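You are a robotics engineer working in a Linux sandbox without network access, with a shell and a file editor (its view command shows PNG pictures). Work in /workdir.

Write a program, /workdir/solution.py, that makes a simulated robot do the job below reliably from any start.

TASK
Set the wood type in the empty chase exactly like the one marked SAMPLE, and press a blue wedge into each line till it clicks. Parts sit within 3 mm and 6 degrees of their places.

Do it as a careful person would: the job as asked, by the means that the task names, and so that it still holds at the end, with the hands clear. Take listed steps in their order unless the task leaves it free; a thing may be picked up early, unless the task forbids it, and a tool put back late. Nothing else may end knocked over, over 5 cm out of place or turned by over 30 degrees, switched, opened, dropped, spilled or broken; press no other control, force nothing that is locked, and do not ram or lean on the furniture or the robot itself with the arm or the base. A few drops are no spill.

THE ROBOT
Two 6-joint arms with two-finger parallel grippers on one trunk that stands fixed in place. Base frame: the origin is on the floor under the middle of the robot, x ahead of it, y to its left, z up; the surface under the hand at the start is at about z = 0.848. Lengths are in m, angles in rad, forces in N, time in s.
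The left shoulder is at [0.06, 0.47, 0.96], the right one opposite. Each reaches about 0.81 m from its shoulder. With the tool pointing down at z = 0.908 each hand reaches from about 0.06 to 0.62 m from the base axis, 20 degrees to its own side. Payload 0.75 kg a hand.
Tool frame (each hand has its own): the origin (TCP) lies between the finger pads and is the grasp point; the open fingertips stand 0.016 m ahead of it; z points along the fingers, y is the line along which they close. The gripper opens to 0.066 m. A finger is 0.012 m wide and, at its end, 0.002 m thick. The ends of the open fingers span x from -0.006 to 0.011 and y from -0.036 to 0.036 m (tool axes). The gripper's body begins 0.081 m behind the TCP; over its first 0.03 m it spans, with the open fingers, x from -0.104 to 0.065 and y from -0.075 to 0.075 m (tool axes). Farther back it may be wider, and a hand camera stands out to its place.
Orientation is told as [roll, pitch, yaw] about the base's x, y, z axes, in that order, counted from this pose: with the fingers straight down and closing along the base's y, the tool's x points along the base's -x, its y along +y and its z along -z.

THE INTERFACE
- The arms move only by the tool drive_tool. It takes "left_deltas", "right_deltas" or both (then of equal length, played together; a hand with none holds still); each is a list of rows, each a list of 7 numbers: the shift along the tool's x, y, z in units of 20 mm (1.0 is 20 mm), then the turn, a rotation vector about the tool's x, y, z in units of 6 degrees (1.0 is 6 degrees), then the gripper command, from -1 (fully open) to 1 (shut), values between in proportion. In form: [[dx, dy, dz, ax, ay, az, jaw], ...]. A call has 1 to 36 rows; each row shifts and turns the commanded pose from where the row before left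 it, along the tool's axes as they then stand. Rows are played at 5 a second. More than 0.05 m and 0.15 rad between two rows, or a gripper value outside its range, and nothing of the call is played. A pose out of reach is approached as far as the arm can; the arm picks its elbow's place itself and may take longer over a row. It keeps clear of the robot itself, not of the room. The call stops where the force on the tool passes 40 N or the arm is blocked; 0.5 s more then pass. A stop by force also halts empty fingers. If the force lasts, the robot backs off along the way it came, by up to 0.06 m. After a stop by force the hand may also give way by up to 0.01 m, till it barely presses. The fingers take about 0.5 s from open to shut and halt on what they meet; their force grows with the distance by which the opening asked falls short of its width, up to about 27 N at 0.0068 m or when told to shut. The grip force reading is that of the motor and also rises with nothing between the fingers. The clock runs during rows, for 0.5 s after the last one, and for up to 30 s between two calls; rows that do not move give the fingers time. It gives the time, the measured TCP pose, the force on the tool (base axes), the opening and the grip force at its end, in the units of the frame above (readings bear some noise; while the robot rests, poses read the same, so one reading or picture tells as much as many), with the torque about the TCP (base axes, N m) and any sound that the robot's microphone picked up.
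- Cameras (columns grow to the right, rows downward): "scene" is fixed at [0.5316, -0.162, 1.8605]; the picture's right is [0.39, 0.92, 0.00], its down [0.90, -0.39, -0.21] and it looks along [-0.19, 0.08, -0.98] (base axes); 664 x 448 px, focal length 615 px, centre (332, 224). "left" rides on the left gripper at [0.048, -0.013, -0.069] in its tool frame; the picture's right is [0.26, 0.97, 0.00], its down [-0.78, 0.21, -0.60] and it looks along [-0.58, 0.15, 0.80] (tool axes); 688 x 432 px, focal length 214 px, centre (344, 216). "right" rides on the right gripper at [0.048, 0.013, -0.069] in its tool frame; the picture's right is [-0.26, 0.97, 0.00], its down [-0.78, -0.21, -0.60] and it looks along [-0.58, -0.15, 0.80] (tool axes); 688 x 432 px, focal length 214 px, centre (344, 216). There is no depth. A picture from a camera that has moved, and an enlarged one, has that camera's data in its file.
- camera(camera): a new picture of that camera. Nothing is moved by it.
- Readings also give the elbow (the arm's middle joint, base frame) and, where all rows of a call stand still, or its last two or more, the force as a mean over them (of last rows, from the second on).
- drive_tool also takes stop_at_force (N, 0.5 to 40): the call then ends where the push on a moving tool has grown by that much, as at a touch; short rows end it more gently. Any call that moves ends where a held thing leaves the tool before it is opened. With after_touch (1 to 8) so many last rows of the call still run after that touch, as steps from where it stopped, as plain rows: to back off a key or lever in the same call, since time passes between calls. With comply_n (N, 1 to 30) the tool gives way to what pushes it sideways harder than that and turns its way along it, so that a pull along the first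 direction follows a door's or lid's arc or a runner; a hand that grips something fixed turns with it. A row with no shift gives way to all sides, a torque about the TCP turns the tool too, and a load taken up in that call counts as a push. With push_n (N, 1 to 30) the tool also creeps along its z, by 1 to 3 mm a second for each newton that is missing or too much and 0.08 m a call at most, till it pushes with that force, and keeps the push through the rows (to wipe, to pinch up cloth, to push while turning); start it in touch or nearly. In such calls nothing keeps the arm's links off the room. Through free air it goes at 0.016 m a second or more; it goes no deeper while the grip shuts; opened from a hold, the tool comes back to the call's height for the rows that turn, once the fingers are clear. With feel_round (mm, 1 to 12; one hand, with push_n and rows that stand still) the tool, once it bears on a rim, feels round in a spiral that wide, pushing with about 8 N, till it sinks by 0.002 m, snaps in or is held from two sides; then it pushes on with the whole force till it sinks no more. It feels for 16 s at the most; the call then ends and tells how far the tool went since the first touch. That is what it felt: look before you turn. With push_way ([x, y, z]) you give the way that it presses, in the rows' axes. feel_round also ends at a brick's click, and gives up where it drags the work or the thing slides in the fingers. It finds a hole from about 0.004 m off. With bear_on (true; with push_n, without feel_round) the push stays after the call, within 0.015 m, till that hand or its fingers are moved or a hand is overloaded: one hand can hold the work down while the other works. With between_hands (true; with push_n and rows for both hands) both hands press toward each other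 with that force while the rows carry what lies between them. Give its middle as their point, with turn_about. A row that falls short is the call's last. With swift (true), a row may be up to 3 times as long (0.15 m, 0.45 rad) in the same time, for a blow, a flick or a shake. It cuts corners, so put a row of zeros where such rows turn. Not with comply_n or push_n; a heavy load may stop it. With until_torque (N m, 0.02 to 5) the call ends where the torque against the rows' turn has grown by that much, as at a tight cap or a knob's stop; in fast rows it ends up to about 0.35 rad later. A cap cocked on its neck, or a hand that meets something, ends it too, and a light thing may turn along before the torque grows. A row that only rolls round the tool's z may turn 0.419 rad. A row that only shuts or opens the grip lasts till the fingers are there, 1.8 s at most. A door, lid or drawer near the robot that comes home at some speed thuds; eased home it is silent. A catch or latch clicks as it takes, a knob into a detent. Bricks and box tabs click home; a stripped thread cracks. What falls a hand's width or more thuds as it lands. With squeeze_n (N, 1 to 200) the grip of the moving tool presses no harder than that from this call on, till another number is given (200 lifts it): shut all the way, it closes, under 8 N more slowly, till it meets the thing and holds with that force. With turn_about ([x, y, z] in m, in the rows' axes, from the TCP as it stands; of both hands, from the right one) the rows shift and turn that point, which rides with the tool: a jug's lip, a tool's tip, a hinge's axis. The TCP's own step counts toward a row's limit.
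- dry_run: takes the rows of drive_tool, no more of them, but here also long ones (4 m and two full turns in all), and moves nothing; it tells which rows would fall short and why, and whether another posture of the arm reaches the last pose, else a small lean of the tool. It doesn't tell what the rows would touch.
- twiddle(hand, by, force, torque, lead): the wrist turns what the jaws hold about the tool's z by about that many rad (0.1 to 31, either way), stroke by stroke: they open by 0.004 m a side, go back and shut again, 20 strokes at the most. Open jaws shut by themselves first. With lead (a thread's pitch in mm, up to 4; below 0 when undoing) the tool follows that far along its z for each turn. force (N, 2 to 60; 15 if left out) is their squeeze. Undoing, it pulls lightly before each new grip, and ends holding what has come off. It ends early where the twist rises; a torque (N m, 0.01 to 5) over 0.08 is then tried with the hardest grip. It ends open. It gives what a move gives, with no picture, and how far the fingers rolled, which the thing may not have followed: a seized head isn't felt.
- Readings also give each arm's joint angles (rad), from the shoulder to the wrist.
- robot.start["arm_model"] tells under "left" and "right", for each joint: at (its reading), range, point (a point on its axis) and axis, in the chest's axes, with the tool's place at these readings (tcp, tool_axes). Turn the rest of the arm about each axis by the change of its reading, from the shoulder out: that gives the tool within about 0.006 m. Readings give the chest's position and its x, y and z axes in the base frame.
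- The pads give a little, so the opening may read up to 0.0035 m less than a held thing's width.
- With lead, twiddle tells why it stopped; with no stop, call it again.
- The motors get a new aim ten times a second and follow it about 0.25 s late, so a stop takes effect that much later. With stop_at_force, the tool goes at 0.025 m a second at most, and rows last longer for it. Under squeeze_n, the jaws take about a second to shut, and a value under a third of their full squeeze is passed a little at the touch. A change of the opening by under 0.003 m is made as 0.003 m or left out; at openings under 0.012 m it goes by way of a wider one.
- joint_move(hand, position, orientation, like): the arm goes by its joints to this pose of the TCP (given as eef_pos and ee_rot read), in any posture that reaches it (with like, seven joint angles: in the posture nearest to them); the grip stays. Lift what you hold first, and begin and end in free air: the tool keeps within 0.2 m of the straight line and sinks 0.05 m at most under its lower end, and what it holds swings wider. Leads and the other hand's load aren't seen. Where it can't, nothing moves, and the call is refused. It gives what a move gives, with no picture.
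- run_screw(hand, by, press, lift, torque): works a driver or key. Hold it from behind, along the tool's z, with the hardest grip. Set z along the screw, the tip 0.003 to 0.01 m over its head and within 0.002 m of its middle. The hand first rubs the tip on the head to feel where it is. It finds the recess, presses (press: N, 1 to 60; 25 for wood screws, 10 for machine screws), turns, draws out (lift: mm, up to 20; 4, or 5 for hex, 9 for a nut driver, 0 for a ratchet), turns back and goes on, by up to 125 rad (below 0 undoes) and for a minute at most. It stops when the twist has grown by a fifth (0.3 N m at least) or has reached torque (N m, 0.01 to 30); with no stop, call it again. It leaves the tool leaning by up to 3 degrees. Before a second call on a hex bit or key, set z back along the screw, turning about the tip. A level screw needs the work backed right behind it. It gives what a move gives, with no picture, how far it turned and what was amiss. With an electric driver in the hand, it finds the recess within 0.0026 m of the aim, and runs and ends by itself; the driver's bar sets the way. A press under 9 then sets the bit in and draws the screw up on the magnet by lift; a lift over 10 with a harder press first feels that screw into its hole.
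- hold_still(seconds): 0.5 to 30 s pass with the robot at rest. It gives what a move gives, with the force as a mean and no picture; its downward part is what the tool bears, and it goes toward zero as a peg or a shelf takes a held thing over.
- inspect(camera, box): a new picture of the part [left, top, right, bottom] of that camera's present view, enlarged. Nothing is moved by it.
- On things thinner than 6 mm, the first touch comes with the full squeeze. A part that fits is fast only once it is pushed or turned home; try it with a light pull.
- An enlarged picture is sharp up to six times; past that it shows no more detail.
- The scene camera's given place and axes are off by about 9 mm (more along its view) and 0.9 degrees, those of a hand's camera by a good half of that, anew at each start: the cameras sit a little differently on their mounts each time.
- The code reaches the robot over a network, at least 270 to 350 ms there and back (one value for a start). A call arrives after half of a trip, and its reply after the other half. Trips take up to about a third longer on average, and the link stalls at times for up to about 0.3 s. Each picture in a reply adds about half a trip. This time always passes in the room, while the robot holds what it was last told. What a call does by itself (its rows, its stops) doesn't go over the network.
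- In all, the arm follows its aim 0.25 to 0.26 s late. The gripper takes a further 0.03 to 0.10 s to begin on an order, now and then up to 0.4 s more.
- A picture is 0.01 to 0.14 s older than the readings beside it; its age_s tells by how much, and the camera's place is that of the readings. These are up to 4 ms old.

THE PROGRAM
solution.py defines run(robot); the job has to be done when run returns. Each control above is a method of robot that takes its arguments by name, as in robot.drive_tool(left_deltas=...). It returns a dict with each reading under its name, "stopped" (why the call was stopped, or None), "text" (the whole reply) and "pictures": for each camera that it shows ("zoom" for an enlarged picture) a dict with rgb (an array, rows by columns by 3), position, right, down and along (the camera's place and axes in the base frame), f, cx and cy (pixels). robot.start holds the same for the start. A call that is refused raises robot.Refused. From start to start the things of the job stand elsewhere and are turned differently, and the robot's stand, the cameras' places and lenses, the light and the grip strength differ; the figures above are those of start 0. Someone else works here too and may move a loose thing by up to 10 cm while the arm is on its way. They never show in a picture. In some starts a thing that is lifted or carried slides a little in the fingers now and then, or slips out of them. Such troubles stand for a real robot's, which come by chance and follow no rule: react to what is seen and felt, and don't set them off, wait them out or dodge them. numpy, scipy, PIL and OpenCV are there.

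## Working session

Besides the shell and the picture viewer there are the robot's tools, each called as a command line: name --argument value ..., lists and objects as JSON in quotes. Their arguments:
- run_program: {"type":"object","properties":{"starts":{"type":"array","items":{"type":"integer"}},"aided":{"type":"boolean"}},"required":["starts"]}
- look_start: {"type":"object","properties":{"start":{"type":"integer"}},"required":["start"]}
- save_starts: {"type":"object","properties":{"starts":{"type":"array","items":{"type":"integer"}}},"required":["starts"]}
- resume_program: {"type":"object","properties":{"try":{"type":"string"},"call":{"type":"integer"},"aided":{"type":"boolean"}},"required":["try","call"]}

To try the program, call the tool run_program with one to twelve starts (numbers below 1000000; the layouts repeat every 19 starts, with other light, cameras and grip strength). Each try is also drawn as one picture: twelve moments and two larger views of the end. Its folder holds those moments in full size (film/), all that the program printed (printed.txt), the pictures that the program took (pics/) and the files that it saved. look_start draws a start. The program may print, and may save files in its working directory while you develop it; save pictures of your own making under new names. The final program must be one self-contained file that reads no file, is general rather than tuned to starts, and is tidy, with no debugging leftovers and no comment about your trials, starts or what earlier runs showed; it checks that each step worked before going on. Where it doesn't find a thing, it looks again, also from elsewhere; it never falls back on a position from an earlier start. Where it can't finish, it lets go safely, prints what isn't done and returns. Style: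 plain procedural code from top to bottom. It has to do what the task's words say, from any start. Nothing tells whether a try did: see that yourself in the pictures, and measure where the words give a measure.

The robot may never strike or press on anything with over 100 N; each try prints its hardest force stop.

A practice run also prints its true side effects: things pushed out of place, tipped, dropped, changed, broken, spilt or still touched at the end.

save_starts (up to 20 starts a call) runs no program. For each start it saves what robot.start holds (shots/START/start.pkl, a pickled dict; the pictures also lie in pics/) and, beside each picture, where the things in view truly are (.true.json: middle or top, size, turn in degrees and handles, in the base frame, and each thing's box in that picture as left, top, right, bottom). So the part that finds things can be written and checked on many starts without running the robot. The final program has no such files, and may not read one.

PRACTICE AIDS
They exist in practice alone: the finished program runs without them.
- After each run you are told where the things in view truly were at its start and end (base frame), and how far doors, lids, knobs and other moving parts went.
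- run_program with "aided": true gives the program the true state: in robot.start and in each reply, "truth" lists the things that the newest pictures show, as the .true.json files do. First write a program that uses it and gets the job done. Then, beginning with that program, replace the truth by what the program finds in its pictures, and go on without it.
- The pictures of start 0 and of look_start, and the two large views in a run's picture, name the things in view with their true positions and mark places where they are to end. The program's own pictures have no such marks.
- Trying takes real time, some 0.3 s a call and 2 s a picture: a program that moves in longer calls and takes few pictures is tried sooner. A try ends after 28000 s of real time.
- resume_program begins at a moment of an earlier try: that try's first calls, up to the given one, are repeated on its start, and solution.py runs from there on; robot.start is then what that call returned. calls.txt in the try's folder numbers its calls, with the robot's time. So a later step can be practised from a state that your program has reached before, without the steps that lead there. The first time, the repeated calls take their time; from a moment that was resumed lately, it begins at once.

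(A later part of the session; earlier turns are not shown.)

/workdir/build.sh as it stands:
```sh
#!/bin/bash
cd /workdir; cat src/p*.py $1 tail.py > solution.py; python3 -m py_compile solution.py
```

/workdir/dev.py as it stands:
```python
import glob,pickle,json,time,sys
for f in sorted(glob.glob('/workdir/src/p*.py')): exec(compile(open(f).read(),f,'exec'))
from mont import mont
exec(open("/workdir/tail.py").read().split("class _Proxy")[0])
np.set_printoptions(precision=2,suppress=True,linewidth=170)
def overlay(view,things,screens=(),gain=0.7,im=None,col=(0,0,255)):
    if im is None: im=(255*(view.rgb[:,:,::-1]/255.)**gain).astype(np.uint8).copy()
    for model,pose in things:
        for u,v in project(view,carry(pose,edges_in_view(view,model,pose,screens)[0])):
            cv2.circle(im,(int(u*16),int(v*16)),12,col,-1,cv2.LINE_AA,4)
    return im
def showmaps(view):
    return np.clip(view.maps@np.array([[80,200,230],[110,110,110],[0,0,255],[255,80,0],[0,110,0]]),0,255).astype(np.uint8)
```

run_program --starts '[301,302,303,304,305,306,307,308,309,310]'

```text
start 301: the program ran to its end; ended at 1400 s after 824 calls; force stops 0; side effects: none; picture: runs/031_start301/film.png
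truly, at the start (base frame, m): empty type chase middle [0.46, -0.143, 0.856], turned -87.0 degrees; letter c block middle [0.56, 0.137, 0.864], turned -87.0 degrees; letter r block middle [0.448, 0.13, 0.864], turned -87.0 degrees; letter a block middle [0.554, 0.245, 0.864], turned -87.0 degrees; letter f block middle [0.504, 0.134, 0.864], turned -87.0 degrees; letter t block middle [0.442, 0.238, 0.864], turned -87.0 degrees; diamond ornament block middle [0.507, 0.08, 0.864], turned -87.0 degrees; letter f block middle [0.396, 0.073, 0.864], turned -87.0 degrees; letter a block middle [0.557, 0.191, 0.864], turned -87.0 degrees; letter i block middle [0.455, 0.023, 0.864], turned -87.0 degrees; letter r block middle [0.498, 0.241, 0.864], turned -87.0 degrees; diamond ornament block middle [0.445, 0.184, 0.864], turned -87.0 degrees; letter t block middle [0.511, 0.026, 0.864], turned -87.0 degrees; letter o block middle [0.566, 0.029, 0.864], turned -87.0 degrees; letter d block middle [0.399, 0.019, 0.864], turned -87.0 degrees; letter a block middle [0.389, 0.181, 0.864], turned -87.0 degrees
truly, at the end (base frame, m): empty type chase middle [0.459, -0.144, 0.856], turned -87.0 degrees; letter c block middle [0.514, -0.203, 0.865], turned -87.0 degrees; letter r block middle [0.513, -0.175, 0.865], turned -87.0 degrees; letter a block middle [0.459, -0.162, 0.865], turned -87.0 degrees; letter f block middle [0.461, -0.189, 0.865], turned -87.0 degrees; letter t block middle [0.508, -0.094, 0.865], turned -87.0 degrees; diamond ornament block middle [0.456, -0.095, 0.865], turned -87.0 degrees; letter f block middle [0.509, -0.118, 0.865], turned -87.0 degrees; letter a block middle [0.406, -0.129, 0.865], turned -87.0 degrees; letter i block middle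 [0.459, -0.14, 0.865], turned -87.0 degrees; letter r block middle [0.457, -0.119, 0.865], turned -87.0 degrees; diamond ornament block middle [0.462, -0.21, 0.865], turned -87.0 degrees; letter t block middle [0.41, -0.21, 0.865], turned -87.0 degrees; letter o block middle [0.409, -0.184, 0.865], turned -87.0 degrees; letter d block middle [0.407, -0.157, 0.865], turned -87.0 degrees; letter a block middle [0.511, -0.145, 0.865], turned -87.0 degrees
Line 1 is set and locked.
Line 2 is set and locked.
Line 3 is set and locked.

start 302: the program ran to its end; ended at 1222 s after 688 calls; force stops 0; side effects: none; picture: runs/031_start302/film.png
truly, at the start (base frame, m): empty type chase middle [0.418, -0.202, 0.863], turned -88.0 degrees; letter c block middle [0.478, 0.088, 0.87], turned -89.0 degrees; letter r block middle [0.366, 0.086, 0.87], turned -89.0 degrees; letter a block middle [0.476, 0.196, 0.87], turned -89.0 degrees; letter f block middle [0.422, 0.087, 0.87], turned -89.0 degrees; letter t block middle [0.364, 0.194, 0.87], turned -89.0 degrees; diamond ornament block middle [0.423, 0.033, 0.87], turned -89.0 degrees; letter f block middle [0.311, 0.031, 0.87], turned -89.0 degrees; letter a block middle [0.477, 0.142, 0.87], turned -89.0 degrees; letter i block middle [0.368, -0.022, 0.87], turned -89.0 degrees; letter r block middle [0.42, 0.195, 0.87], turned -89.0 degrees; diamond ornament block middle [0.365, 0.14, 0.87], turned -89.0 degrees; letter t block middle [0.424, -0.021, 0.87], turned -89.0 degrees; letter o block middle [0.48, -0.02, 0.87], turned -89.0 degrees; letter d block middle [0.312, -0.023, 0.87], turned -89.0 degrees; letter a block middle [0.309, 0.139, 0.87], turned -89.0 degrees
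truly, at the end (base frame, m): empty type chase middle [0.42, -0.202, 0.863], turned -88.0 degrees; letter c block middle [0.473, -0.262, 0.871], turned -88.0 degrees; letter r block middle [0.472, -0.234, 0.871], turned -88.0 degrees; letter a block middle [0.42, -0.22, 0.871], turned -88.0 degrees; letter f block middle [0.421, -0.247, 0.871], turned -88.0 degrees; letter t block middle [0.37, -0.267, 0.871], turned -88.0 degrees; diamond ornament block middle [0.422, -0.268, 0.871], turned -88.0 degrees; letter f block middle [0.47, -0.177, 0.871], turned -88.0 degrees; letter a block middle [0.367, -0.186, 0.871], turned -88.0 degrees; letter i block middle [0.419, -0.198, 0.871], turned -88.0 degrees; letter r block middle [0.419, -0.177, 0.871], turned -88.0 degrees; diamond ornament block middle [0.418, -0.153, 0.871], turned -88.0 degrees; letter t block middle [0.47, -0.154, 0.871], turned -88.0 degrees; letter o block middle [0.369, -0.241, 0.871], turned -88.0 degrees; letter d block middle [0.368, -0.214, 0.871], turned -88.0 degrees; letter a block middle [0.471, -0.204, 0.871], turned -88.0 degrees
Line 1 is set and locked.
Line 2 is set and locked.
Line 3 is set and locked.

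start 303: the program ran to its end; ended at 1286 s after 770 calls; force stops 0; side effects: none; picture: runs/031_start303/film.png
truly, at the start (base frame, m): empty type chase middle [0.469, -0.221, 0.857], turned -98.0 degrees; letter c block middle [0.529, 0.067, 0.865], turned -91.0 degrees; letter r block middle [0.417, 0.068, 0.865], turned -91.0 degrees; letter a block middle [0.53, 0.175, 0.865], turned -91.0 degrees; letter f block middle [0.473, 0.067, 0.865], turned -91.0 degrees; letter t block middle [0.418, 0.176, 0.865], turned -91.0 degrees; diamond ornament block middle [0.473, 0.013, 0.865], turned -91.0 degrees; letter f block middle [0.361, 0.014, 0.865], turned -91.0 degrees; letter a block middle [0.53, 0.121, 0.865], turned -91.0 degrees; letter i block middle [0.416, -0.04, 0.865], turned -91.0 degrees; letter r block middle [0.474, 0.175, 0.865], turned -91.0 degrees; diamond ornament block middle [0.418, 0.122, 0.865], turned -91.0 degrees; letter t block middle [0.472, -0.041, 0.865], turned -91.0 degrees; letter o block middle [0.528, -0.041, 0.865], turned -91.0 degrees; letter d block middle [0.36, -0.04, 0.865], turned -91.0 degrees; letter a block middle [0.362, 0.122, 0.865], turned -91.0 degrees
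truly, at the end (base frame, m): empty type chase middle [0.469, -0.221, 0.857], turned -98.0 degrees; letter c block middle [0.511, -0.29, 0.866], turned -98.0 degrees; letter r block middle [0.515, -0.262, 0.866], turned -98.0 degrees; letter a block middle [0.466, -0.239, 0.866], turned -98.0 degrees; letter f block middle [0.462, -0.265, 0.866], turned -98.0 degrees; letter t block middle [0.408, -0.276, 0.866], turned -98.0 degrees; diamond ornament block middle [0.459, -0.286, 0.866], turned -98.0 degrees; letter f block middle [0.524, -0.206, 0.866], turned -98.0 degrees; letter a block middle [0.42, -0.195, 0.866], turned -98.0 degrees; letter i block middle [0.47, -0.217, 0.866], turned -98.0 degrees; letter r block middle [0.473, -0.196, 0.866], turned -98.0 degrees; diamond ornament block middle [0.476, -0.172, 0.866], turned -98.0 degrees; letter t block middle [0.527, -0.183, 0.866], turned -98.0 degrees; letter o block middle [0.412, -0.25, 0.866], turned -98.0 degrees; letter d block middle [0.416, -0.224, 0.866], turned -98.0 degrees; letter a block middle [0.52, -0.233, 0.866], turned -98.0 degrees
Line 1 is set and locked.
Line 2 is set and locked.
Line 3 is set and locked.

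start 304: the program ran to its end; ended at 1239 s after 726 calls; force stops 0; side effects: none; picture: runs/031_start304/film.png
truly, at the start (base frame, m): empty type chase middle [0.404, -0.206, 0.856], turned -94.0 degrees; letter c block middle [0.507, 0.086, 0.863], turned -99.0 degrees; letter r block middle [0.396, 0.103, 0.863], turned -99.0 degrees; letter a block middle [0.524, 0.193, 0.863], turned -99.0 degrees; letter f block middle [0.452, 0.095, 0.863], turned -99.0 degrees; letter t block middle [0.413, 0.21, 0.863], turned -99.0 degrees; diamond ornament block middle [0.444, 0.042, 0.863], turned -99.0 degrees; letter f block middle [0.333, 0.059, 0.863], turned -99.0 degrees; letter a block middle [0.515, 0.14, 0.863], turned -99.0 degrees; letter i block middle [0.38, -0.003, 0.863], turned -99.0 degrees; letter r block middle [0.468, 0.202, 0.863], turned -99.0 degrees; diamond ornament block middle [0.405, 0.157, 0.863], turned -99.0 degrees; letter t block middle [0.435, -0.012, 0.863], turned -99.0 degrees; letter o block middle [0.491, -0.02, 0.863], turned -99.0 degrees; letter d block middle [0.325, 0.005, 0.863], turned -99.0 degrees; letter a block middle [0.349, 0.165, 0.863], turned -99.0 degrees
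truly, at the end (base frame, m): empty type chase middle [0.402, -0.206, 0.856], turned -94.0 degrees; letter c block middle [0.449, -0.272, 0.864], turned -94.0 degrees; letter r block middle [0.452, -0.244, 0.864], turned -94.0 degrees; letter a block middle [0.454, -0.214, 0.864], turned -94.0 degrees; letter f block middle [0.399, -0.251, 0.864], turned -94.0 degrees; letter t block middle [0.345, -0.266, 0.864], turned -94.0 degrees; diamond ornament block middle [0.397, -0.272, 0.864], turned -94.0 degrees; letter f block middle [0.456, -0.188, 0.864], turned -94.0 degrees; letter a block middle [0.401, -0.224, 0.864], turned -94.0 degrees; letter i block middle [0.403, -0.203, 0.864], turned -94.0 degrees; letter r block middle [0.404, -0.182, 0.864], turned -94.0 degrees; diamond ornament block middle [0.407, -0.157, 0.864], turned -94.0 degrees; letter t block middle [0.457, -0.164, 0.864], turned -95.0 degrees; letter o block middle [0.347, -0.24, 0.864], turned -94.0 degrees; letter d block middle [0.35, -0.213, 0.864], turned -94.0 degrees; letter a block middle [0.352, -0.184, 0.864], turned -94.0 degrees
Line 1 is set and locked.
Line 2 is set and locked.
Line 3 is set and locked.

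start 305: the program ran to its end; ended at 1220 s after 619 calls; force stops 0; side effects: none; picture: runs/031_start305/film.png
truly, at the start (base frame, m): empty type chase middle [0.41, -0.261, 0.86], turned 167.0 degrees; letter c block middle [0.491, 0.025, 0.868], turned -88.0 degrees; letter r block middle [0.38, 0.022, 0.868], turned -88.0 degrees; letter a block middle [0.489, 0.133, 0.868], turned -88.0 degrees; letter f block middle [0.436, 0.023, 0.868], turned -88.0 degrees; letter t block middle [0.377, 0.13, 0.868], turned -88.0 degrees; diamond ornament block middle [0.437, -0.031, 0.868], turned -88.0 degrees; letter f block middle [0.325, -0.034, 0.868], turned -88.0 degrees; letter a block middle [0.49, 0.079, 0.868], turned -88.0 degrees; letter i block middle [0.382, -0.086, 0.868], turned -88.0 degrees; letter r block middle [0.433, 0.131, 0.868], turned -88.0 degrees; diamond ornament block middle [0.378, 0.076, 0.868], turned -88.0 degrees; letter t block middle [0.438, -0.085, 0.868], turned -88.0 degrees; letter o block middle [0.494, -0.083, 0.868], turned -88.0 degrees; letter d block middle [0.327, -0.088, 0.868], turned -88.0 degrees; letter a block middle [0.322, 0.074, 0.868], turned -88.0 degrees
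truly, at the end (base frame, m): empty type chase middle [0.41, -0.262, 0.86], turned 167.0 degrees; letter c block middle [0.338, -0.299, 0.869], turned 167.0 degrees; letter r block middle [0.365, -0.305, 0.869], turned 167.0 degrees; letter a block middle [0.392, -0.258, 0.869], turned 167.0 degrees; letter f block middle [0.366, -0.252, 0.869], turned 167.0 degrees; letter t block middle [0.359, -0.197, 0.869], turned 167.0 degrees; diamond ornament block middle [0.345, -0.248, 0.869], turned 167.0 degrees; letter f block middle [0.421, -0.318, 0.869], turned 167.0 degrees; letter a block middle [0.439, -0.216, 0.869], turned 167.0 degrees; letter i block middle [0.414, -0.263, 0.869], turned 167.0 degrees; letter r block middle [0.434, -0.268, 0.869], turned 167.0 degrees; diamond ornament block middle [0.458, -0.273, 0.869], turned 168.0 degrees; letter t block middle [0.444, -0.323, 0.869], turned 167.0 degrees; letter o block middle [0.385, -0.203, 0.869], turned 167.0 degrees; letter d block middle [0.411, -0.209, 0.869], turned 167.0 degrees; letter a block middle [0.394, -0.312, 0.869], turned 167.0 degrees
Setback: a thing is not where it was last seen
Line 1 is set and locked.
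Line 2 is set and locked.
Line 3 is set and locked.

start 306: the program ran to its end; ended at 2628 s after 1388 calls; force stops 0; side effects: none; picture: runs/031_start306/film.png
truly, at the start (base frame, m): empty type chase middle [0.491, -0.139, 0.851], turned -96.0 degrees; letter c block middle [0.555, 0.191, 0.859], turned -83.0 degrees; letter r block middle [0.444, 0.177, 0.859], turned -83.0 degrees; letter a block middle [0.541, 0.298, 0.859], turned -83.0 degrees; letter f block middle [0.499, 0.184, 0.859], turned -83.0 degrees; letter t block middle [0.43, 0.284, 0.859], turned -83.0 degrees; diamond ornament block middle [0.506, 0.13, 0.859], turned -83.0 degrees; letter f block middle [0.395, 0.116, 0.859], turned -83.0 degrees; letter a block middle [0.548, 0.245, 0.859], turned -83.0 degrees; letter i block middle [0.458, 0.07, 0.859], turned -83.0 degrees; letter r block middle [0.486, 0.291, 0.859], turned -83.0 degrees; diamond ornament block middle [0.437, 0.23, 0.859], turned -83.0 degrees; letter t block middle [0.513, 0.077, 0.859], turned -83.0 degrees; letter o block middle [0.569, 0.084, 0.859], turned -83.0 degrees; letter d block middle [0.402, 0.062, 0.859], turned -83.0 degrees; letter a block middle [0.381, 0.223, 0.859], turned -83.0 degrees
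truly, at the end (base frame, m): empty type chase middle [0.489, -0.14, 0.851], turned -97.0 degrees; letter c block middle [0.532, -0.208, 0.86], turned -97.0 degrees; letter r block middle [0.446, 0.178, 0.859], turned -83.0 degrees; letter a block middle [0.539, -0.15, 0.86], turned -97.0 degrees; letter f block middle [0.398, 0.277, 0.859], turned -83.0 degrees; letter t block middle [0.546, -0.099, 0.86], turned -96.0 degrees; diamond ornament block middle [0.508, 0.131, 0.859], turned -83.0 degrees; letter f block middle [0.543, -0.124, 0.86], turned -97.0 degrees; letter a block middle [0.439, -0.116, 0.86], turned -97.0 degrees; letter i block middle [0.459, 0.071, 0.859], turned -83.0 degrees; letter r block middle [0.536, -0.18, 0.86], turned -97.0 degrees; diamond ornament block middle [0.48, -0.205, 0.86], turned -97.0 degrees; letter t block middle [0.429, -0.196, 0.86], turned -97.0 degrees; letter o block middle [0.432, -0.171, 0.86], turned -97.0 degrees; letter d block middle [0.435, -0.144, 0.86], turned -97.0 degrees; letter a block middle [0.383, 0.224, 0.859], turned -83.0 degrees
Setback: the hand can't take the pose that a part needs
Setback: a thing is not where it was last seen
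Setback: a thing is not where it was last seen
Setback: a thing is not where it was last seen
Setback: a part sits badly in the fingers
Setback: a part sits badly in the fingers
Setback: a thing is not where it was last seen
Setback: a part sits badly in the fingers
Setback: a part sits badly in the fingers
Setback: a part sits badly in the fingers
Setback: a part sits badly in the fingers
Setback: a part sits badly in the fingers
Setback: a thing is not where it was last seen
Setback: a part sits badly in the fingers
Setback: a part sits badly in the fingers
Setback: a part sits badly in the fingers
Setback: a part sits badly in the fingers
Setback: a part sits badly in the fingers
Setback: a part sits badly in the fingers
Setback: a part sits badly in the fingers
Setback: a part sits badly in the fingers
Setback: a part sits badly in the fingers
Setback: a thing is not where it was last seen
Setback: a thing is not where it was last seen
Setback: a thing is not where it was last seen
Setback: a thing is not where it was last seen
Setback: a thing is not where it was last seen
Setback: a thing is not where it was last seen
Setback: a thing is not where it was last seen
Setback: a thing is not where it was last seen
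Setback: a part sits badly in the fingers
Setback: a part sits badly in the fingers
Not done: 1 of the parts of line 1 are not seen in their places.
Not done: the wedge of line 1 has not clicked.
Not done: 6 of the parts of line 2 are not seen in their places.
Not done: the wedge of line 2 has not clicked.
Line 3 is set and locked.

start 307: the program ran to its end; ended at 1584 s after 882 calls; force stops 0; side effects: none; picture: runs/031_start307/film.png
truly, at the start (base frame, m): empty type chase middle [0.421, -0.158, 0.867], turned -84.0 degrees; letter c block middle [0.585, 0.127, 0.875], turned -97.0 degrees; letter r block middle [0.474, 0.14, 0.875], turned -97.0 degrees; letter a block middle [0.598, 0.234, 0.875], turned -97.0 degrees; letter f block middle [0.53, 0.134, 0.875], turned -97.0 degrees; letter t block middle [0.487, 0.248, 0.875], turned -97.0 degrees; diamond ornament block middle [0.523, 0.08, 0.875], turned -97.0 degrees; letter f block middle [0.412, 0.093, 0.875], turned -97.0 degrees; letter a block middle [0.592, 0.181, 0.875], turned -97.0 degrees; letter i block middle [0.461, 0.033, 0.875], turned -97.0 degrees; letter r block middle [0.542, 0.241, 0.875], turned -97.0 degrees; diamond ornament block middle [0.48, 0.194, 0.875], turned -97.0 degrees; letter t block middle [0.517, 0.026, 0.875], turned -97.0 degrees; letter o block middle [0.572, 0.02, 0.875], turned -97.0 degrees; letter d block middle [0.406, 0.04, 0.875], turned -97.0 degrees; letter a block middle [0.425, 0.201, 0.875], turned -97.0 degrees
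truly, at the end (base frame, m): empty type chase middle [0.42, -0.158, 0.867], turned -84.0 degrees; letter c block middle [0.478, -0.215, 0.876], turned -84.0 degrees; letter r block middle [0.418, -0.133, 0.876], turned -84.0 degrees; letter a block middle [0.366, -0.145, 0.876], turned -85.0 degrees; letter f block middle [0.425, -0.203, 0.876], turned -84.0 degrees; letter t block middle [0.467, -0.107, 0.876], turned -84.0 degrees; diamond ornament block middle [0.415, -0.11, 0.876], turned -84.0 degrees; letter f block middle [0.469, -0.13, 0.876], turned -84.0 degrees; letter a block middle [0.422, -0.176, 0.876], turned -84.0 degrees; letter i block middle [0.419, -0.154, 0.876], turned -84.0 degrees; letter r block middle [0.475, -0.187, 0.876], turned -84.0 degrees; diamond ornament block middle [0.427, -0.224, 0.876], turned -84.0 degrees; letter t block middle [0.374, -0.227, 0.876], turned -84.0 degrees; letter o block middle [0.372, -0.201, 0.876], turned -84.0 degrees; letter d block middle [0.369, -0.174, 0.876], turned -85.0 degrees; letter a block middle [0.472, -0.157, 0.876], turned -84.0 degrees
Line 1 is set and locked.
Line 2 is set and locked.
Line 3 is set and locked.

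start 308: the program ran to its end; ended at 1293 s after 770 calls; force stops 0; side effects: none; picture: runs/031_start308/film.png
truly, at the start (base frame, m): empty type chase middle [0.391, -0.113, 0.854], turned -90.0 degrees; letter c block middle [0.494, 0.151, 0.862], turned -92.0 degrees; letter r block middle [0.382, 0.155, 0.862], turned -92.0 degrees; letter a block middle [0.497, 0.259, 0.862], turned -92.0 degrees; letter f block middle [0.438, 0.153, 0.862], turned -92.0 degrees; letter t block middle [0.385, 0.263, 0.862], turned -92.0 degrees; diamond ornament block middle [0.436, 0.099, 0.862], turned -92.0 degrees; letter f block middle [0.324, 0.103, 0.862], turned -92.0 degrees; letter a block middle [0.496, 0.205, 0.862], turned -92.0 degrees; letter i block middle [0.378, 0.047, 0.862], turned -92.0 degrees; letter r block middle [0.441, 0.261, 0.862], turned -92.0 degrees; diamond ornament block middle [0.384, 0.209, 0.862], turned -92.0 degrees; letter t block middle [0.434, 0.045, 0.862], turned -92.0 degrees; letter o block middle [0.49, 0.043, 0.862], turned -92.0 degrees; letter d block middle [0.322, 0.049, 0.862], turned -92.0 degrees; letter a block middle [0.328, 0.211, 0.862], turned -92.0 degrees
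truly, at the end (base frame, m): empty type chase middle [0.388, -0.114, 0.854], turned -91.0 degrees; letter c block middle [0.438, -0.177, 0.863], turned -91.0 degrees; letter r block middle [0.439, -0.15, 0.863], turned -91.0 degrees; letter a block middle [0.387, -0.132, 0.863], turned -91.0 degrees; letter f block middle [0.386, -0.159, 0.863], turned -91.0 degrees; letter t block middle [0.334, -0.176, 0.863], turned -91.0 degrees; diamond ornament block middle [0.389, -0.065, 0.863], turned -91.0 degrees; letter f block middle [0.44, -0.093, 0.863], turned -91.0 degrees; letter a block middle [0.336, -0.095, 0.863], turned -91.0 degrees; letter i block middle [0.388, -0.11, 0.863], turned -91.0 degrees; letter r block middle [0.388, -0.089, 0.863], turned -91.0 degrees; diamond ornament block middle [0.386, -0.18, 0.863], turned -91.0 degrees; letter t block middle [0.441, -0.069, 0.863], turned -91.0 degrees; letter o block middle [0.334, -0.15, 0.863], turned -91.0 degrees; letter d block middle [0.335, -0.123, 0.863], turned -91.0 degrees; letter a block middle [0.439, -0.12, 0.863], turned -91.0 degrees
Setback: a part did not go into its line
Line 1 is set and locked.
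Line 2 is set and locked.
Line 3 is set and locked.

start 309: the program ran to its end; ended at 1120 s after 660 calls; force stops 0; side effects: none; picture: runs/031_start309/film.png
truly, at the start (base frame, m): empty type chase middle [0.367, -0.256, 0.857], turned -81.0 degrees; letter c block middle [0.492, 0.051, 0.865], turned -86.0 degrees; letter r block middle [0.38, 0.044, 0.865], turned -86.0 degrees; letter a block middle [0.484, 0.159, 0.865], turned -86.0 degrees; letter f block middle [0.436, 0.048, 0.865], turned -86.0 degrees; letter t block middle [0.372, 0.151, 0.865], turned -86.0 degrees; diamond ornament block middle [0.439, -0.006, 0.865], turned -86.0 degrees; letter f block middle [0.328, -0.014, 0.865], turned -86.0 degrees; letter a block middle [0.488, 0.105, 0.865], turned -86.0 degrees; letter i block middle [0.387, -0.064, 0.865], turned -86.0 degrees; letter r block middle [0.428, 0.155, 0.865], turned -86.0 degrees; diamond ornament block middle [0.376, 0.097, 0.865], turned -86.0 degrees; letter t block middle [0.443, -0.06, 0.865], turned -86.0 degrees; letter o block middle [0.499, -0.056, 0.865], turned -86.0 degrees; letter d block middle [0.332, -0.068, 0.865], turned -86.0 degrees; letter a block middle [0.32, 0.093, 0.865], turned -86.0 degrees
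truly, at the end (base frame, m): empty type chase middle [0.363, -0.257, 0.857], turned -81.0 degrees; letter c block middle [0.424, -0.311, 0.866], turned -81.0 degrees; letter r block middle [0.42, -0.283, 0.866], turned -81.0 degrees; letter a block middle [0.309, -0.248, 0.866], turned -81.0 degrees; letter f block middle [0.37, -0.302, 0.866], turned -81.0 degrees; letter t block middle [0.322, -0.329, 0.866], turned -81.0 degrees; diamond ornament block middle [0.374, -0.323, 0.866], turned -81.0 degrees; letter f block middle [0.411, -0.227, 0.866], turned -81.0 degrees; letter a block middle [0.366, -0.275, 0.866], turned -81.0 degrees; letter i block middle [0.363, -0.254, 0.866], turned -81.0 degrees; letter r block middle [0.36, -0.233, 0.866], turned -81.0 degrees; diamond ornament block middle [0.356, -0.209, 0.866], turned -81.0 degrees; letter t block middle [0.408, -0.204, 0.866], turned -81.0 degrees; letter o block middle [0.318, -0.303, 0.866], turned -81.0 degrees; letter d block middle [0.314, -0.276, 0.866], turned -81.0 degrees; letter a block middle [0.415, -0.254, 0.866], turned -81.0 degrees
Setback: a thing is not where it was last seen
Line 1 is set and locked.
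Line 2 is set and locked.
Line 3 is set and locked.

start 310: the program ran to its end; ended at 1202 s after 686 calls; force stops 0; side effects: none; picture: runs/031_start310/film.png
truly, at the start (base frame, m): empty type chase middle [0.355, -0.112, 0.857], turned -95.0 degrees; letter c block middle [0.472, 0.171, 0.864], turned -91.0 degrees; letter r block middle [0.36, 0.172, 0.864], turned -91.0 degrees; letter a block middle [0.473, 0.279, 0.864], turned -91.0 degrees; letter f block middle [0.416, 0.172, 0.864], turned -91.0 degrees; letter t block middle [0.361, 0.28, 0.864], turned -91.0 degrees; diamond ornament block middle [0.416, 0.118, 0.864], turned -91.0 degrees; letter f block middle [0.304, 0.119, 0.864], turned -91.0 degrees; letter a block middle [0.473, 0.225, 0.864], turned -91.0 degrees; letter i block middle [0.359, 0.064, 0.864], turned -91.0 degrees; letter r block middle [0.417, 0.28, 0.864], turned -91.0 degrees; diamond ornament block middle [0.361, 0.226, 0.864], turned -91.0 degrees; letter t block middle [0.415, 0.064, 0.864], turned -91.0 degrees; letter o block middle [0.471, 0.063, 0.864], turned -91.0 degrees; letter d block middle [0.303, 0.065, 0.864], turned -91.0 degrees; letter a block middle [0.305, 0.227, 0.864], turned -91.0 degrees
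truly, at the end (base frame, m): empty type chase middle [0.358, -0.118, 0.857], turned -95.0 degrees; letter c block middle [0.404, -0.184, 0.865], turned -95.0 degrees; letter r block middle [0.406, -0.156, 0.865], turned -95.0 degrees; letter a block middle [0.307, -0.095, 0.865], turned -94.0 degrees; letter f block middle [0.353, -0.163, 0.865], turned -95.0 degrees; letter t block middle [0.3, -0.177, 0.865], turned -95.0 degrees; diamond ornament block middle [0.362, -0.069, 0.865], turned -95.0 degrees; letter f block middle [0.412, -0.099, 0.865], turned -95.0 degrees; letter a block middle [0.356, -0.136, 0.865], turned -95.0 degrees; letter i block middle [0.358, -0.114, 0.865], turned -95.0 degrees; letter r block middle [0.36, -0.093, 0.865], turned -95.0 degrees; diamond ornament block middle [0.352, -0.184, 0.865], turned -95.0 degrees; letter t block middle [0.413, -0.075, 0.865], turned -96.0 degrees; letter o block middle [0.303, -0.151, 0.865], turned -95.0 degrees; letter d block middle [0.305, -0.124, 0.865], turned -95.0 degrees; letter a block middle [0.409, -0.126, 0.865], turned -95.0 degrees
Line 1 is set and locked.
Line 2 is set and locked.
Line 3 is set and locked.
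```

```bash
cd /workdir && ls runs/031_start306 | head; ls runs/031_start306/pics | wc -l; sed -n 1,30p runs/031_start306/calls.txt | cut -c1-200; cat mont.py; cat showfit.py; cat tail.py
```

```text
calls.txt
film
film.png
pics
printed.txt
solution.py
1134
1 3.4 s drive_tool
2 4.5 s drive_tool
3 5.0 s inspect
4 6.5 s drive_tool
5 7.8 s drive_tool
6 8.1 s inspect
7 11.5 s drive_tool
8 16.5 s drive_tool
9 17.7 s drive_tool
10 18.1 s inspect
11 19.8 s drive_tool
12 21.0 s drive_tool
13 21.3 s inspect
14 25.3 s drive_tool
15 25.7 s camera
16 26.5 s inspect
17 27.0 s inspect
18 27.6 s camera
19 28.5 s inspect
20 29.1 s inspect
21 29.6 s inspect
22 30.0 s inspect
23 30.6 s camera
24 31.1 s inspect
25 31.8 s inspect
26 32.3 s inspect
27 32.8 s inspect
28 33.3 s inspect
29 33.8 s inspect
30 34.4 s inspect
import sys,cv2,numpy as np
def mont(ims,out,cols=2,scale=1.0,labels=None):
    ims=[cv2.imread(i) if isinstance(i,str) else i for i in ims]
    h=max(i.shape[0] for i in ims);w=max(i.shape[1] for i in ims)
    rows=(len(ims)+cols-1)//cols
    M=np.zeros((rows*h,cols*w,3),np.uint8)
    for k,i in enumerate(ims):
        if i.ndim==2: i=cv2.cvtColor(i,cv2.COLOR_GRAY2BGR)
        M[k//cols*h:k//cols*h+i.shape[0],k%cols*w:k%cols*w+i.shape[1]]=i
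        if labels: cv2.putText(M,str(labels[k]),(k%cols*w+4,k//cols*h+int(16/scale)),0,0.5/scale,(0,255,255),max(1,int(1/scale)))
    if scale!=1: M=cv2.resize(M,None,fx=scale,fy=scale,interpolation=cv2.INTER_AREA)
    cv2.imwrite(out,M)
if __name__=='__main__':
    mont(sys.argv[4:],sys.argv[1],int(sys.argv[2]),float(sys.argv[3]),[a.split('/')[-1] for a in sys.argv[4:]])
exec(open('/workdir/dev.py').read())
import os
_M={}
def stream(fn):
    out=[]
    with open(fn,'rb') as f:
        while True:
            try: out.append(pickle.load(f))
            except Exception: return out
import zlib
class Refused(Exception): pass
def load_job(run,n=None):
    fs=sorted(glob.glob('/workdir/runs/%s/job*.z'%run),key=lambda f:int(f.split('job')[-1][:-2]))
    f=fs[0] if n is None else max((f for f in fs if int(f.split('job')[-1][:-2])<=n),key=lambda f:int(f.split('job')[-1][:-2]))
    return SimpleNamespace(**pickle.loads(zlib.decompress(open(f,'rb').read())))
def load_view(run,n):
    if run not in _M:
        calls=[k for k,r in enumerate(stream(run+'/log.pkl')) if r[0] in('camera','inspect')]
        files=sorted((f for f in glob.glob(run+'/pics/*.png') if not os.path.basename(f).startswith('000')),key=lambda f:int(os.path.basename(f).split('_')[0]))
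        _M[run]=dict(zip(calls[::-1],files[::-1]))
    fn=_M[run][n]
    j=json.load(open(fn[:-4]+'.json'));j=dict(j);j['rgb']=cv2.imread(fn)[:,:,::-1].copy()
    return view_of(j)
def fit_view(run,rec):
    n,tag,pose,tool,opening,m,p,s=rec
    if isinstance(m,tuple):
        if run+'k' not in _M: _M[run+'k']=load_job(run.split('/')[-1]).kinds
        k=[k for k in _M[run+'k'] if k.size[0]==m[0]][0];m=k if m[1] else k.faceless
    v=load_view(run,n);v.pose,v.tool,v.opening=pose,tool,opening
    return v,(m or CH),p,[(SimpleNamespace(corners=c),q) for c,q in s]
CH=chase_model()
if __name__=='__main__':
    run=glob.glob('/workdir/runs/'+sys.argv[1]+'*')[0];ns=[int(a) for a in sys.argv[2:]]
    ims=[]
    recs={r[0]:r for r in stream(run+'/fits.pkl')}
    os.system('rm -f /workdir/v/f.png');pc=[k for k,r in enumerate(stream(run+'/log.pkl')) if r[0] in('camera','inspect')]
    for n in ns:
        n=min(pc,key=lambda k:abs(k-n))
        if n in recs:
            v,m,p,s=fit_view(run,recs[n]);im=overlay(v,[(m,p)],s)
        else: im=overlay(load_view(run,n),[])
        im=cv2.resize(im,(688,432));cv2.putText(im,str(n),(5,22),0,0.8,(255,255,0),2);ims.append(im)
    c=1 if len(ims)==1 else 2 if len(ims)<=4 else 3
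    while len(ims)%c: ims.append(ims[0]*0)
    out=np.vstack([np.hstack(ims[i:i+c]) for i in range(0,len(ims),c)])
    if c==3: out=cv2.resize(out,None,fx=0.7,fy=0.7,interpolation=cv2.INTER_AREA)
    cv2.imwrite('/workdir/v/f.png',out)


# ---- development harness
import pickle as _pk, time as _time, traceback as _tb
_N=[0]
def _fmt(a):
    if isinstance(a,np.ndarray): return '['+' '.join('%.1f'%x for x in a.ravel())+']'
    if isinstance(a,(float,np.floating)): return '%.2f'%a
    if isinstance(a,(list,tuple)): return '('+' '.join(_fmt(x) for x in a)+')'
    return str(a)
def note(*a,view=None):
    print('#%d'%_N[0],*[_fmt(x) for x in a],flush=True,file=_N[2] if _N[2:] else None)
    if view is not None and _N[1:]:
        v,m,p,s=view
        _pk.dump((_N[0],a[0],v.pose,v.tool,v.opening,(m.size[0],m.kind is m) if m.colour!=DARK else None,p,[(x.corners,y) for x,y in s]),_N[1]);_N[1].flush()
_RESUME=None
def checkpoint(job):
    d=dict(vars(job));d.pop('before');d.pop('troubles');r=d.pop('robot');d['pics']={c:dict(p,rgb=np.zeros(p['rgb'].shape[:2]+(0,))) for c,p in r.start['pictures'].items()}
    import zlib;open('job%d.z'%_N[0],'wb').write(zlib.compress(_pk.dumps(d)))
def restore(job):
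    if _RESUME is None: return job
    import zlib,base64
    d=_pk.loads(zlib.decompress(base64.b85decode(_RESUME)));job.robot.start=dict(job.robot.start,pictures=d.pop('pics'))
    vars(job).update(d);[vars(a).setdefault("adrift",True) for a in job.arms.values()];job.before=scene_view(job);job.before.maps=job.before.maps*0;return job
class _Proxy:
    def __init__(s,r):
        s.r=r;s.start=r.start;s.Refused=r.Refused;s.f=open('log.pkl','wb');s.dump('start',{},r.start);_N.append(open('fits.pkl','wb'));_N.append(open('notes.txt','w'))
    def dump(s,n,k,r):
        r=dict(r);r['pictures']={c:{a:b for a,b in p.items() if a!='rgb'} for c,p in r.get('pictures',{}).items()}
        _pk.dump((n,k,r),s.f);s.f.flush()
    def __getattr__(s,n):
        def f(**k):
            _N[0]+=1
            r=getattr(s.r,n)(**k);s.dump(n,k,r)
            if n not in('camera','inspect'):
                odd=[l for l in r['text'].split('\n') if not l.startswith(('t:','left_','right_','chest','left joints allow','right joints allow')) and 'stops so far' not in l and l.strip()]
                if odd or r['stopped']: note('!!',r['stopped'],odd)
            return r
        return f
_run=run
def run(robot):
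    p=_Proxy(robot)
    if _RESUME:
        import zlib,base64
        p.start=dict(p.start,pictures={c:dict(q,rgb=np.zeros(q['rgb'].shape[:2]+(3,),np.uint8)) for c,q in _pk.loads(zlib.decompress(base64.b85decode(_RESUME)))['pics'].items()})
    try: _run(p)
    finally: note('cpu',_time.process_time())
```

View /workdir/runs/031_start306/film.png

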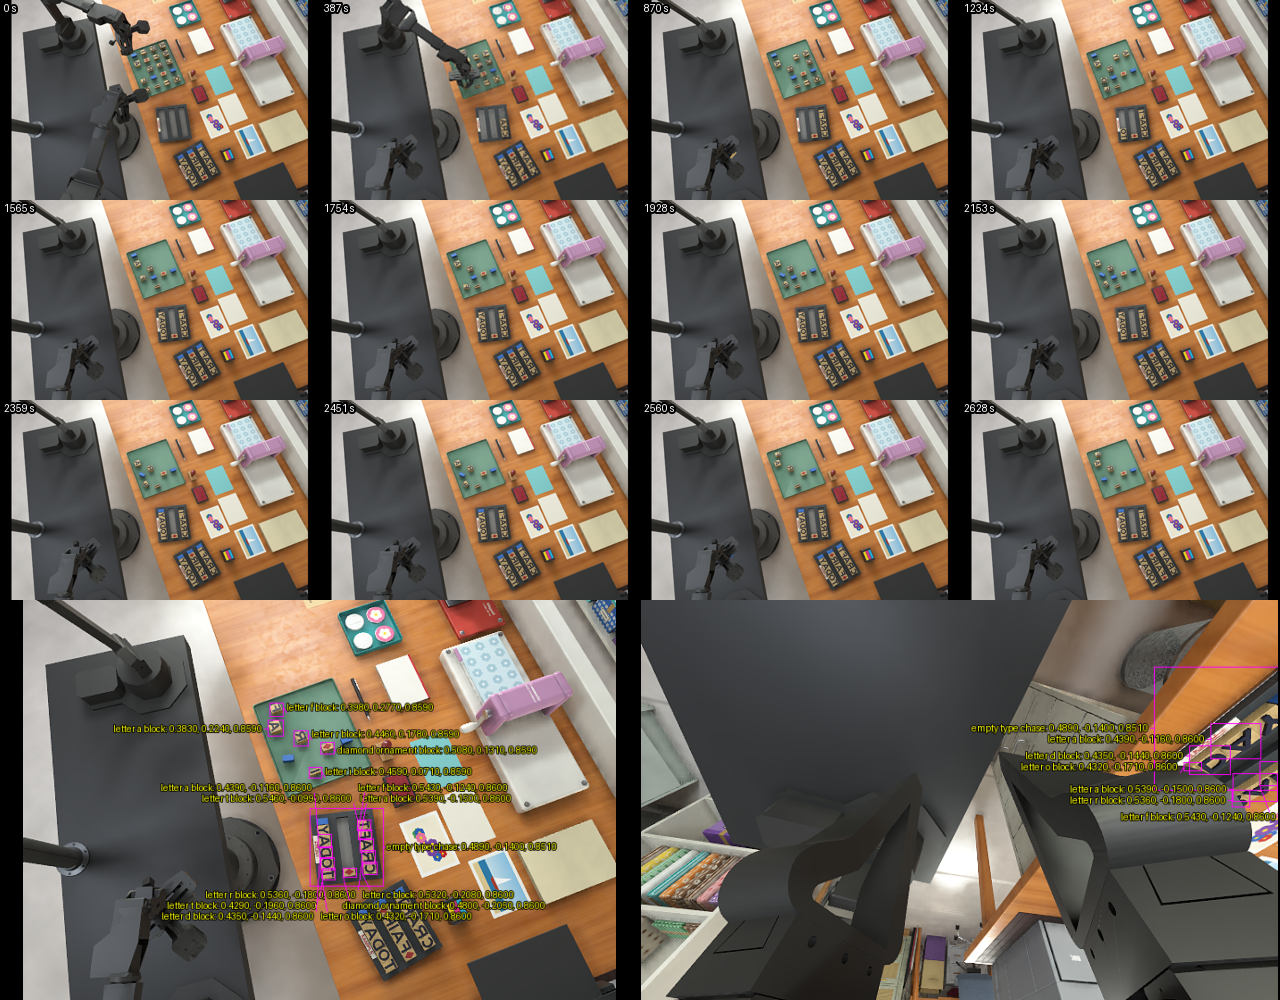

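```bash
cd /workdir && cp solution.py final_v8.py && ./build.sh && ls runs/031_start306/pics | grep png | sed -n 1,12p; ls runs/031_start306/pics | grep png | sort -n | sed -n '1,8p;$p'; cat ed.py; cat dev.py; cat nt.sh; cat res.sh
```

```text
000_left.png
000_right.png
000_scene.png
003_zoom.png
007_zoom.png
012_zoom.png
015_zoom.png
018_scene.png
019_zoom.png
020_zoom.png
021_scene.png
022_zoom.png
000_left.png
000_right.png
000_scene.png
003_zoom.png
007_zoom.png
012_zoom.png
015_zoom.png
018_scene.png
1429_zoom.png
import glob
def rep(old,new,count=1):
    hits=[f for f in sorted(glob.glob('/workdir/src/p*.py')) if old in open(f).read()]
    assert len(hits)==1,('hits',hits,old[:80])
    s=open(hits[0]).read(); assert count==0 or s.count(old)==count,(s.count(old),old[:80])
    open(hits[0],'w').write(s.replace(old,new))
def redef(name,new):
    import re
    for f in sorted(glob.glob('/workdir/src/p*.py')):
        s=open(f).read();m=re.search(r'^def '+name+r'\(.*?(?=^\S|\Z)',s[:],re.S|re.M) if False else None
        i=s.find('\ndef '+name+'(')
        if i<0: continue
        j=s.find('\n\n\n',i+1)
        j=len(s) if j<0 else j+3
        open(f,'w').write(s[:i+1]+(new.strip('\n')+'\n\n\n' if new.strip() else '')+s[j:]);return
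    raise KeyError(name)
import glob,pickle,json,time,sys
for f in sorted(glob.glob('/workdir/src/p*.py')): exec(compile(open(f).read(),f,'exec'))
from mont import mont
exec(open("/workdir/tail.py").read().split("class _Proxy")[0])
np.set_printoptions(precision=2,suppress=True,linewidth=170)
def overlay(view,things,screens=(),gain=0.7,im=None,col=(0,0,255)):
    if im is None: im=(255*(view.rgb[:,:,::-1]/255.)**gain).astype(np.uint8).copy()
    for model,pose in things:
        for u,v in project(view,carry(pose,edges_in_view(view,model,pose,screens)[0])):
            cv2.circle(im,(int(u*16),int(v*16)),12,col,-1,cv2.LINE_AA,4)
    return im
def showmaps(view):
    return np.clip(view.maps@np.array([[80,200,230],[110,110,110],[0,0,255],[255,80,0],[0,110,0]]),0,255).astype(np.uint8)
#!/bin/bash
awk -v a=$2 -v b=$3 '{n=substr($1,2)+0; if(n>=a&&n<=b)print}' /workdir/runs/$1*/notes.txt | sed 's/ None//' | cut -c1-170
#!/bin/bash
# res.sh RUN N [extra.py]: build a version that resumes from the checkpoint taken after call N
cd /workdir; ./build.sh $3; python3 -c "
import base64;open('solution.py','a').write('_RESUME=%r\n'%base64.b85encode(open('runs/$1/job$2.z','rb').read()))"
```

run_program --starts '[306]'

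```text
start 306: the program ran to its end; ended at 2316 s after 1203 calls; force stops 0; side effects: none; picture: runs/032_start306/film.png
truly, at the start (base frame, m): empty type chase middle [0.491, -0.139, 0.851], turned -96.0 degrees; letter c block middle [0.555, 0.191, 0.859], turned -83.0 degrees; letter r block middle [0.444, 0.177, 0.859], turned -83.0 degrees; letter a block middle [0.541, 0.298, 0.859], turned -83.0 degrees; letter f block middle [0.499, 0.184, 0.859], turned -83.0 degrees; letter t block middle [0.43, 0.284, 0.859], turned -83.0 degrees; diamond ornament block middle [0.506, 0.13, 0.859], turned -83.0 degrees; letter f block middle [0.395, 0.116, 0.859], turned -83.0 degrees; letter a block middle [0.548, 0.245, 0.859], turned -83.0 degrees; letter i block middle [0.458, 0.07, 0.859], turned -83.0 degrees; letter r block middle [0.486, 0.291, 0.859], turned -83.0 degrees; diamond ornament block middle [0.437, 0.23, 0.859], turned -83.0 degrees; letter t block middle [0.513, 0.077, 0.859], turned -83.0 degrees; letter o block middle [0.569, 0.084, 0.859], turned -83.0 degrees; letter d block middle [0.402, 0.062, 0.859], turned -83.0 degrees; letter a block middle [0.381, 0.223, 0.859], turned -83.0 degrees
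truly, at the end (base frame, m): empty type chase middle [0.489, -0.139, 0.851], turned -97.0 degrees; letter c block middle [0.534, -0.207, 0.86], turned -97.0 degrees; letter r block middle [0.445, 0.176, 0.859], turned -83.0 degrees; letter a block middle [0.439, -0.116, 0.86], turned -96.0 degrees; letter f block middle [0.5, 0.183, 0.859], turned -83.0 degrees; letter t block middle [0.546, -0.099, 0.86], turned -97.0 degrees; diamond ornament block middle [0.407, 0.277, 0.859], turned -82.0 degrees; letter f block middle [0.543, -0.123, 0.86], turned -97.0 degrees; letter a block middle [0.54, -0.15, 0.86], turned -97.0 degrees; letter i block middle [0.459, 0.069, 0.859], turned -83.0 degrees; letter r block middle [0.537, -0.179, 0.86], turned -97.0 degrees; diamond ornament block middle [0.462, 0.298, 0.859], turned -79.0 degrees; letter t block middle [0.43, -0.197, 0.86], turned -97.0 degrees; letter o block middle [0.433, -0.171, 0.86], turned 83.0 degrees; letter d block middle [0.436, -0.144, 0.86], turned -96.0 degrees; letter a block middle [0.382, 0.223, 0.859], turned -83.0 degrees
Setback: a thing is not where it was last seen
Setback: a part sits badly in the fingers
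Setback: a part sits badly in the fingers
Setback: a part sits badly in the fingers
Setback: a part sits badly in the fingers
Setback: a part sits badly in the fingers
Setback: a part sits badly in the fingers
Setback: a part sits badly in the fingers
Setback: a part sits badly in the fingers
Setback: a part sits badly in the fingers
Setback: a part sits badly in the fingers
Setback: a part sits badly in the fingers
Setback: a part sits badly in the fingers
Setback: a thing is not where it was last seen
Setback: a thing is not where it was last seen
Setback: a thing is not where it was last seen
Setback: a thing is not where it was last seen
Setback: a thing is not where it was last seen
Setback: a thing is not where it was last seen
Setback: a thing is not where it was last seen
Setback: a thing is not where it was last seen
Setback: a thing is not where it was last seen
Setback: a part sits badly in the fingers
Line 1 is set and locked.
Not done: 7 of the parts of line 2 are not seen in their places.
Not done: the wedge of line 2 has not clicked.
Line 3 is set and locked.
```

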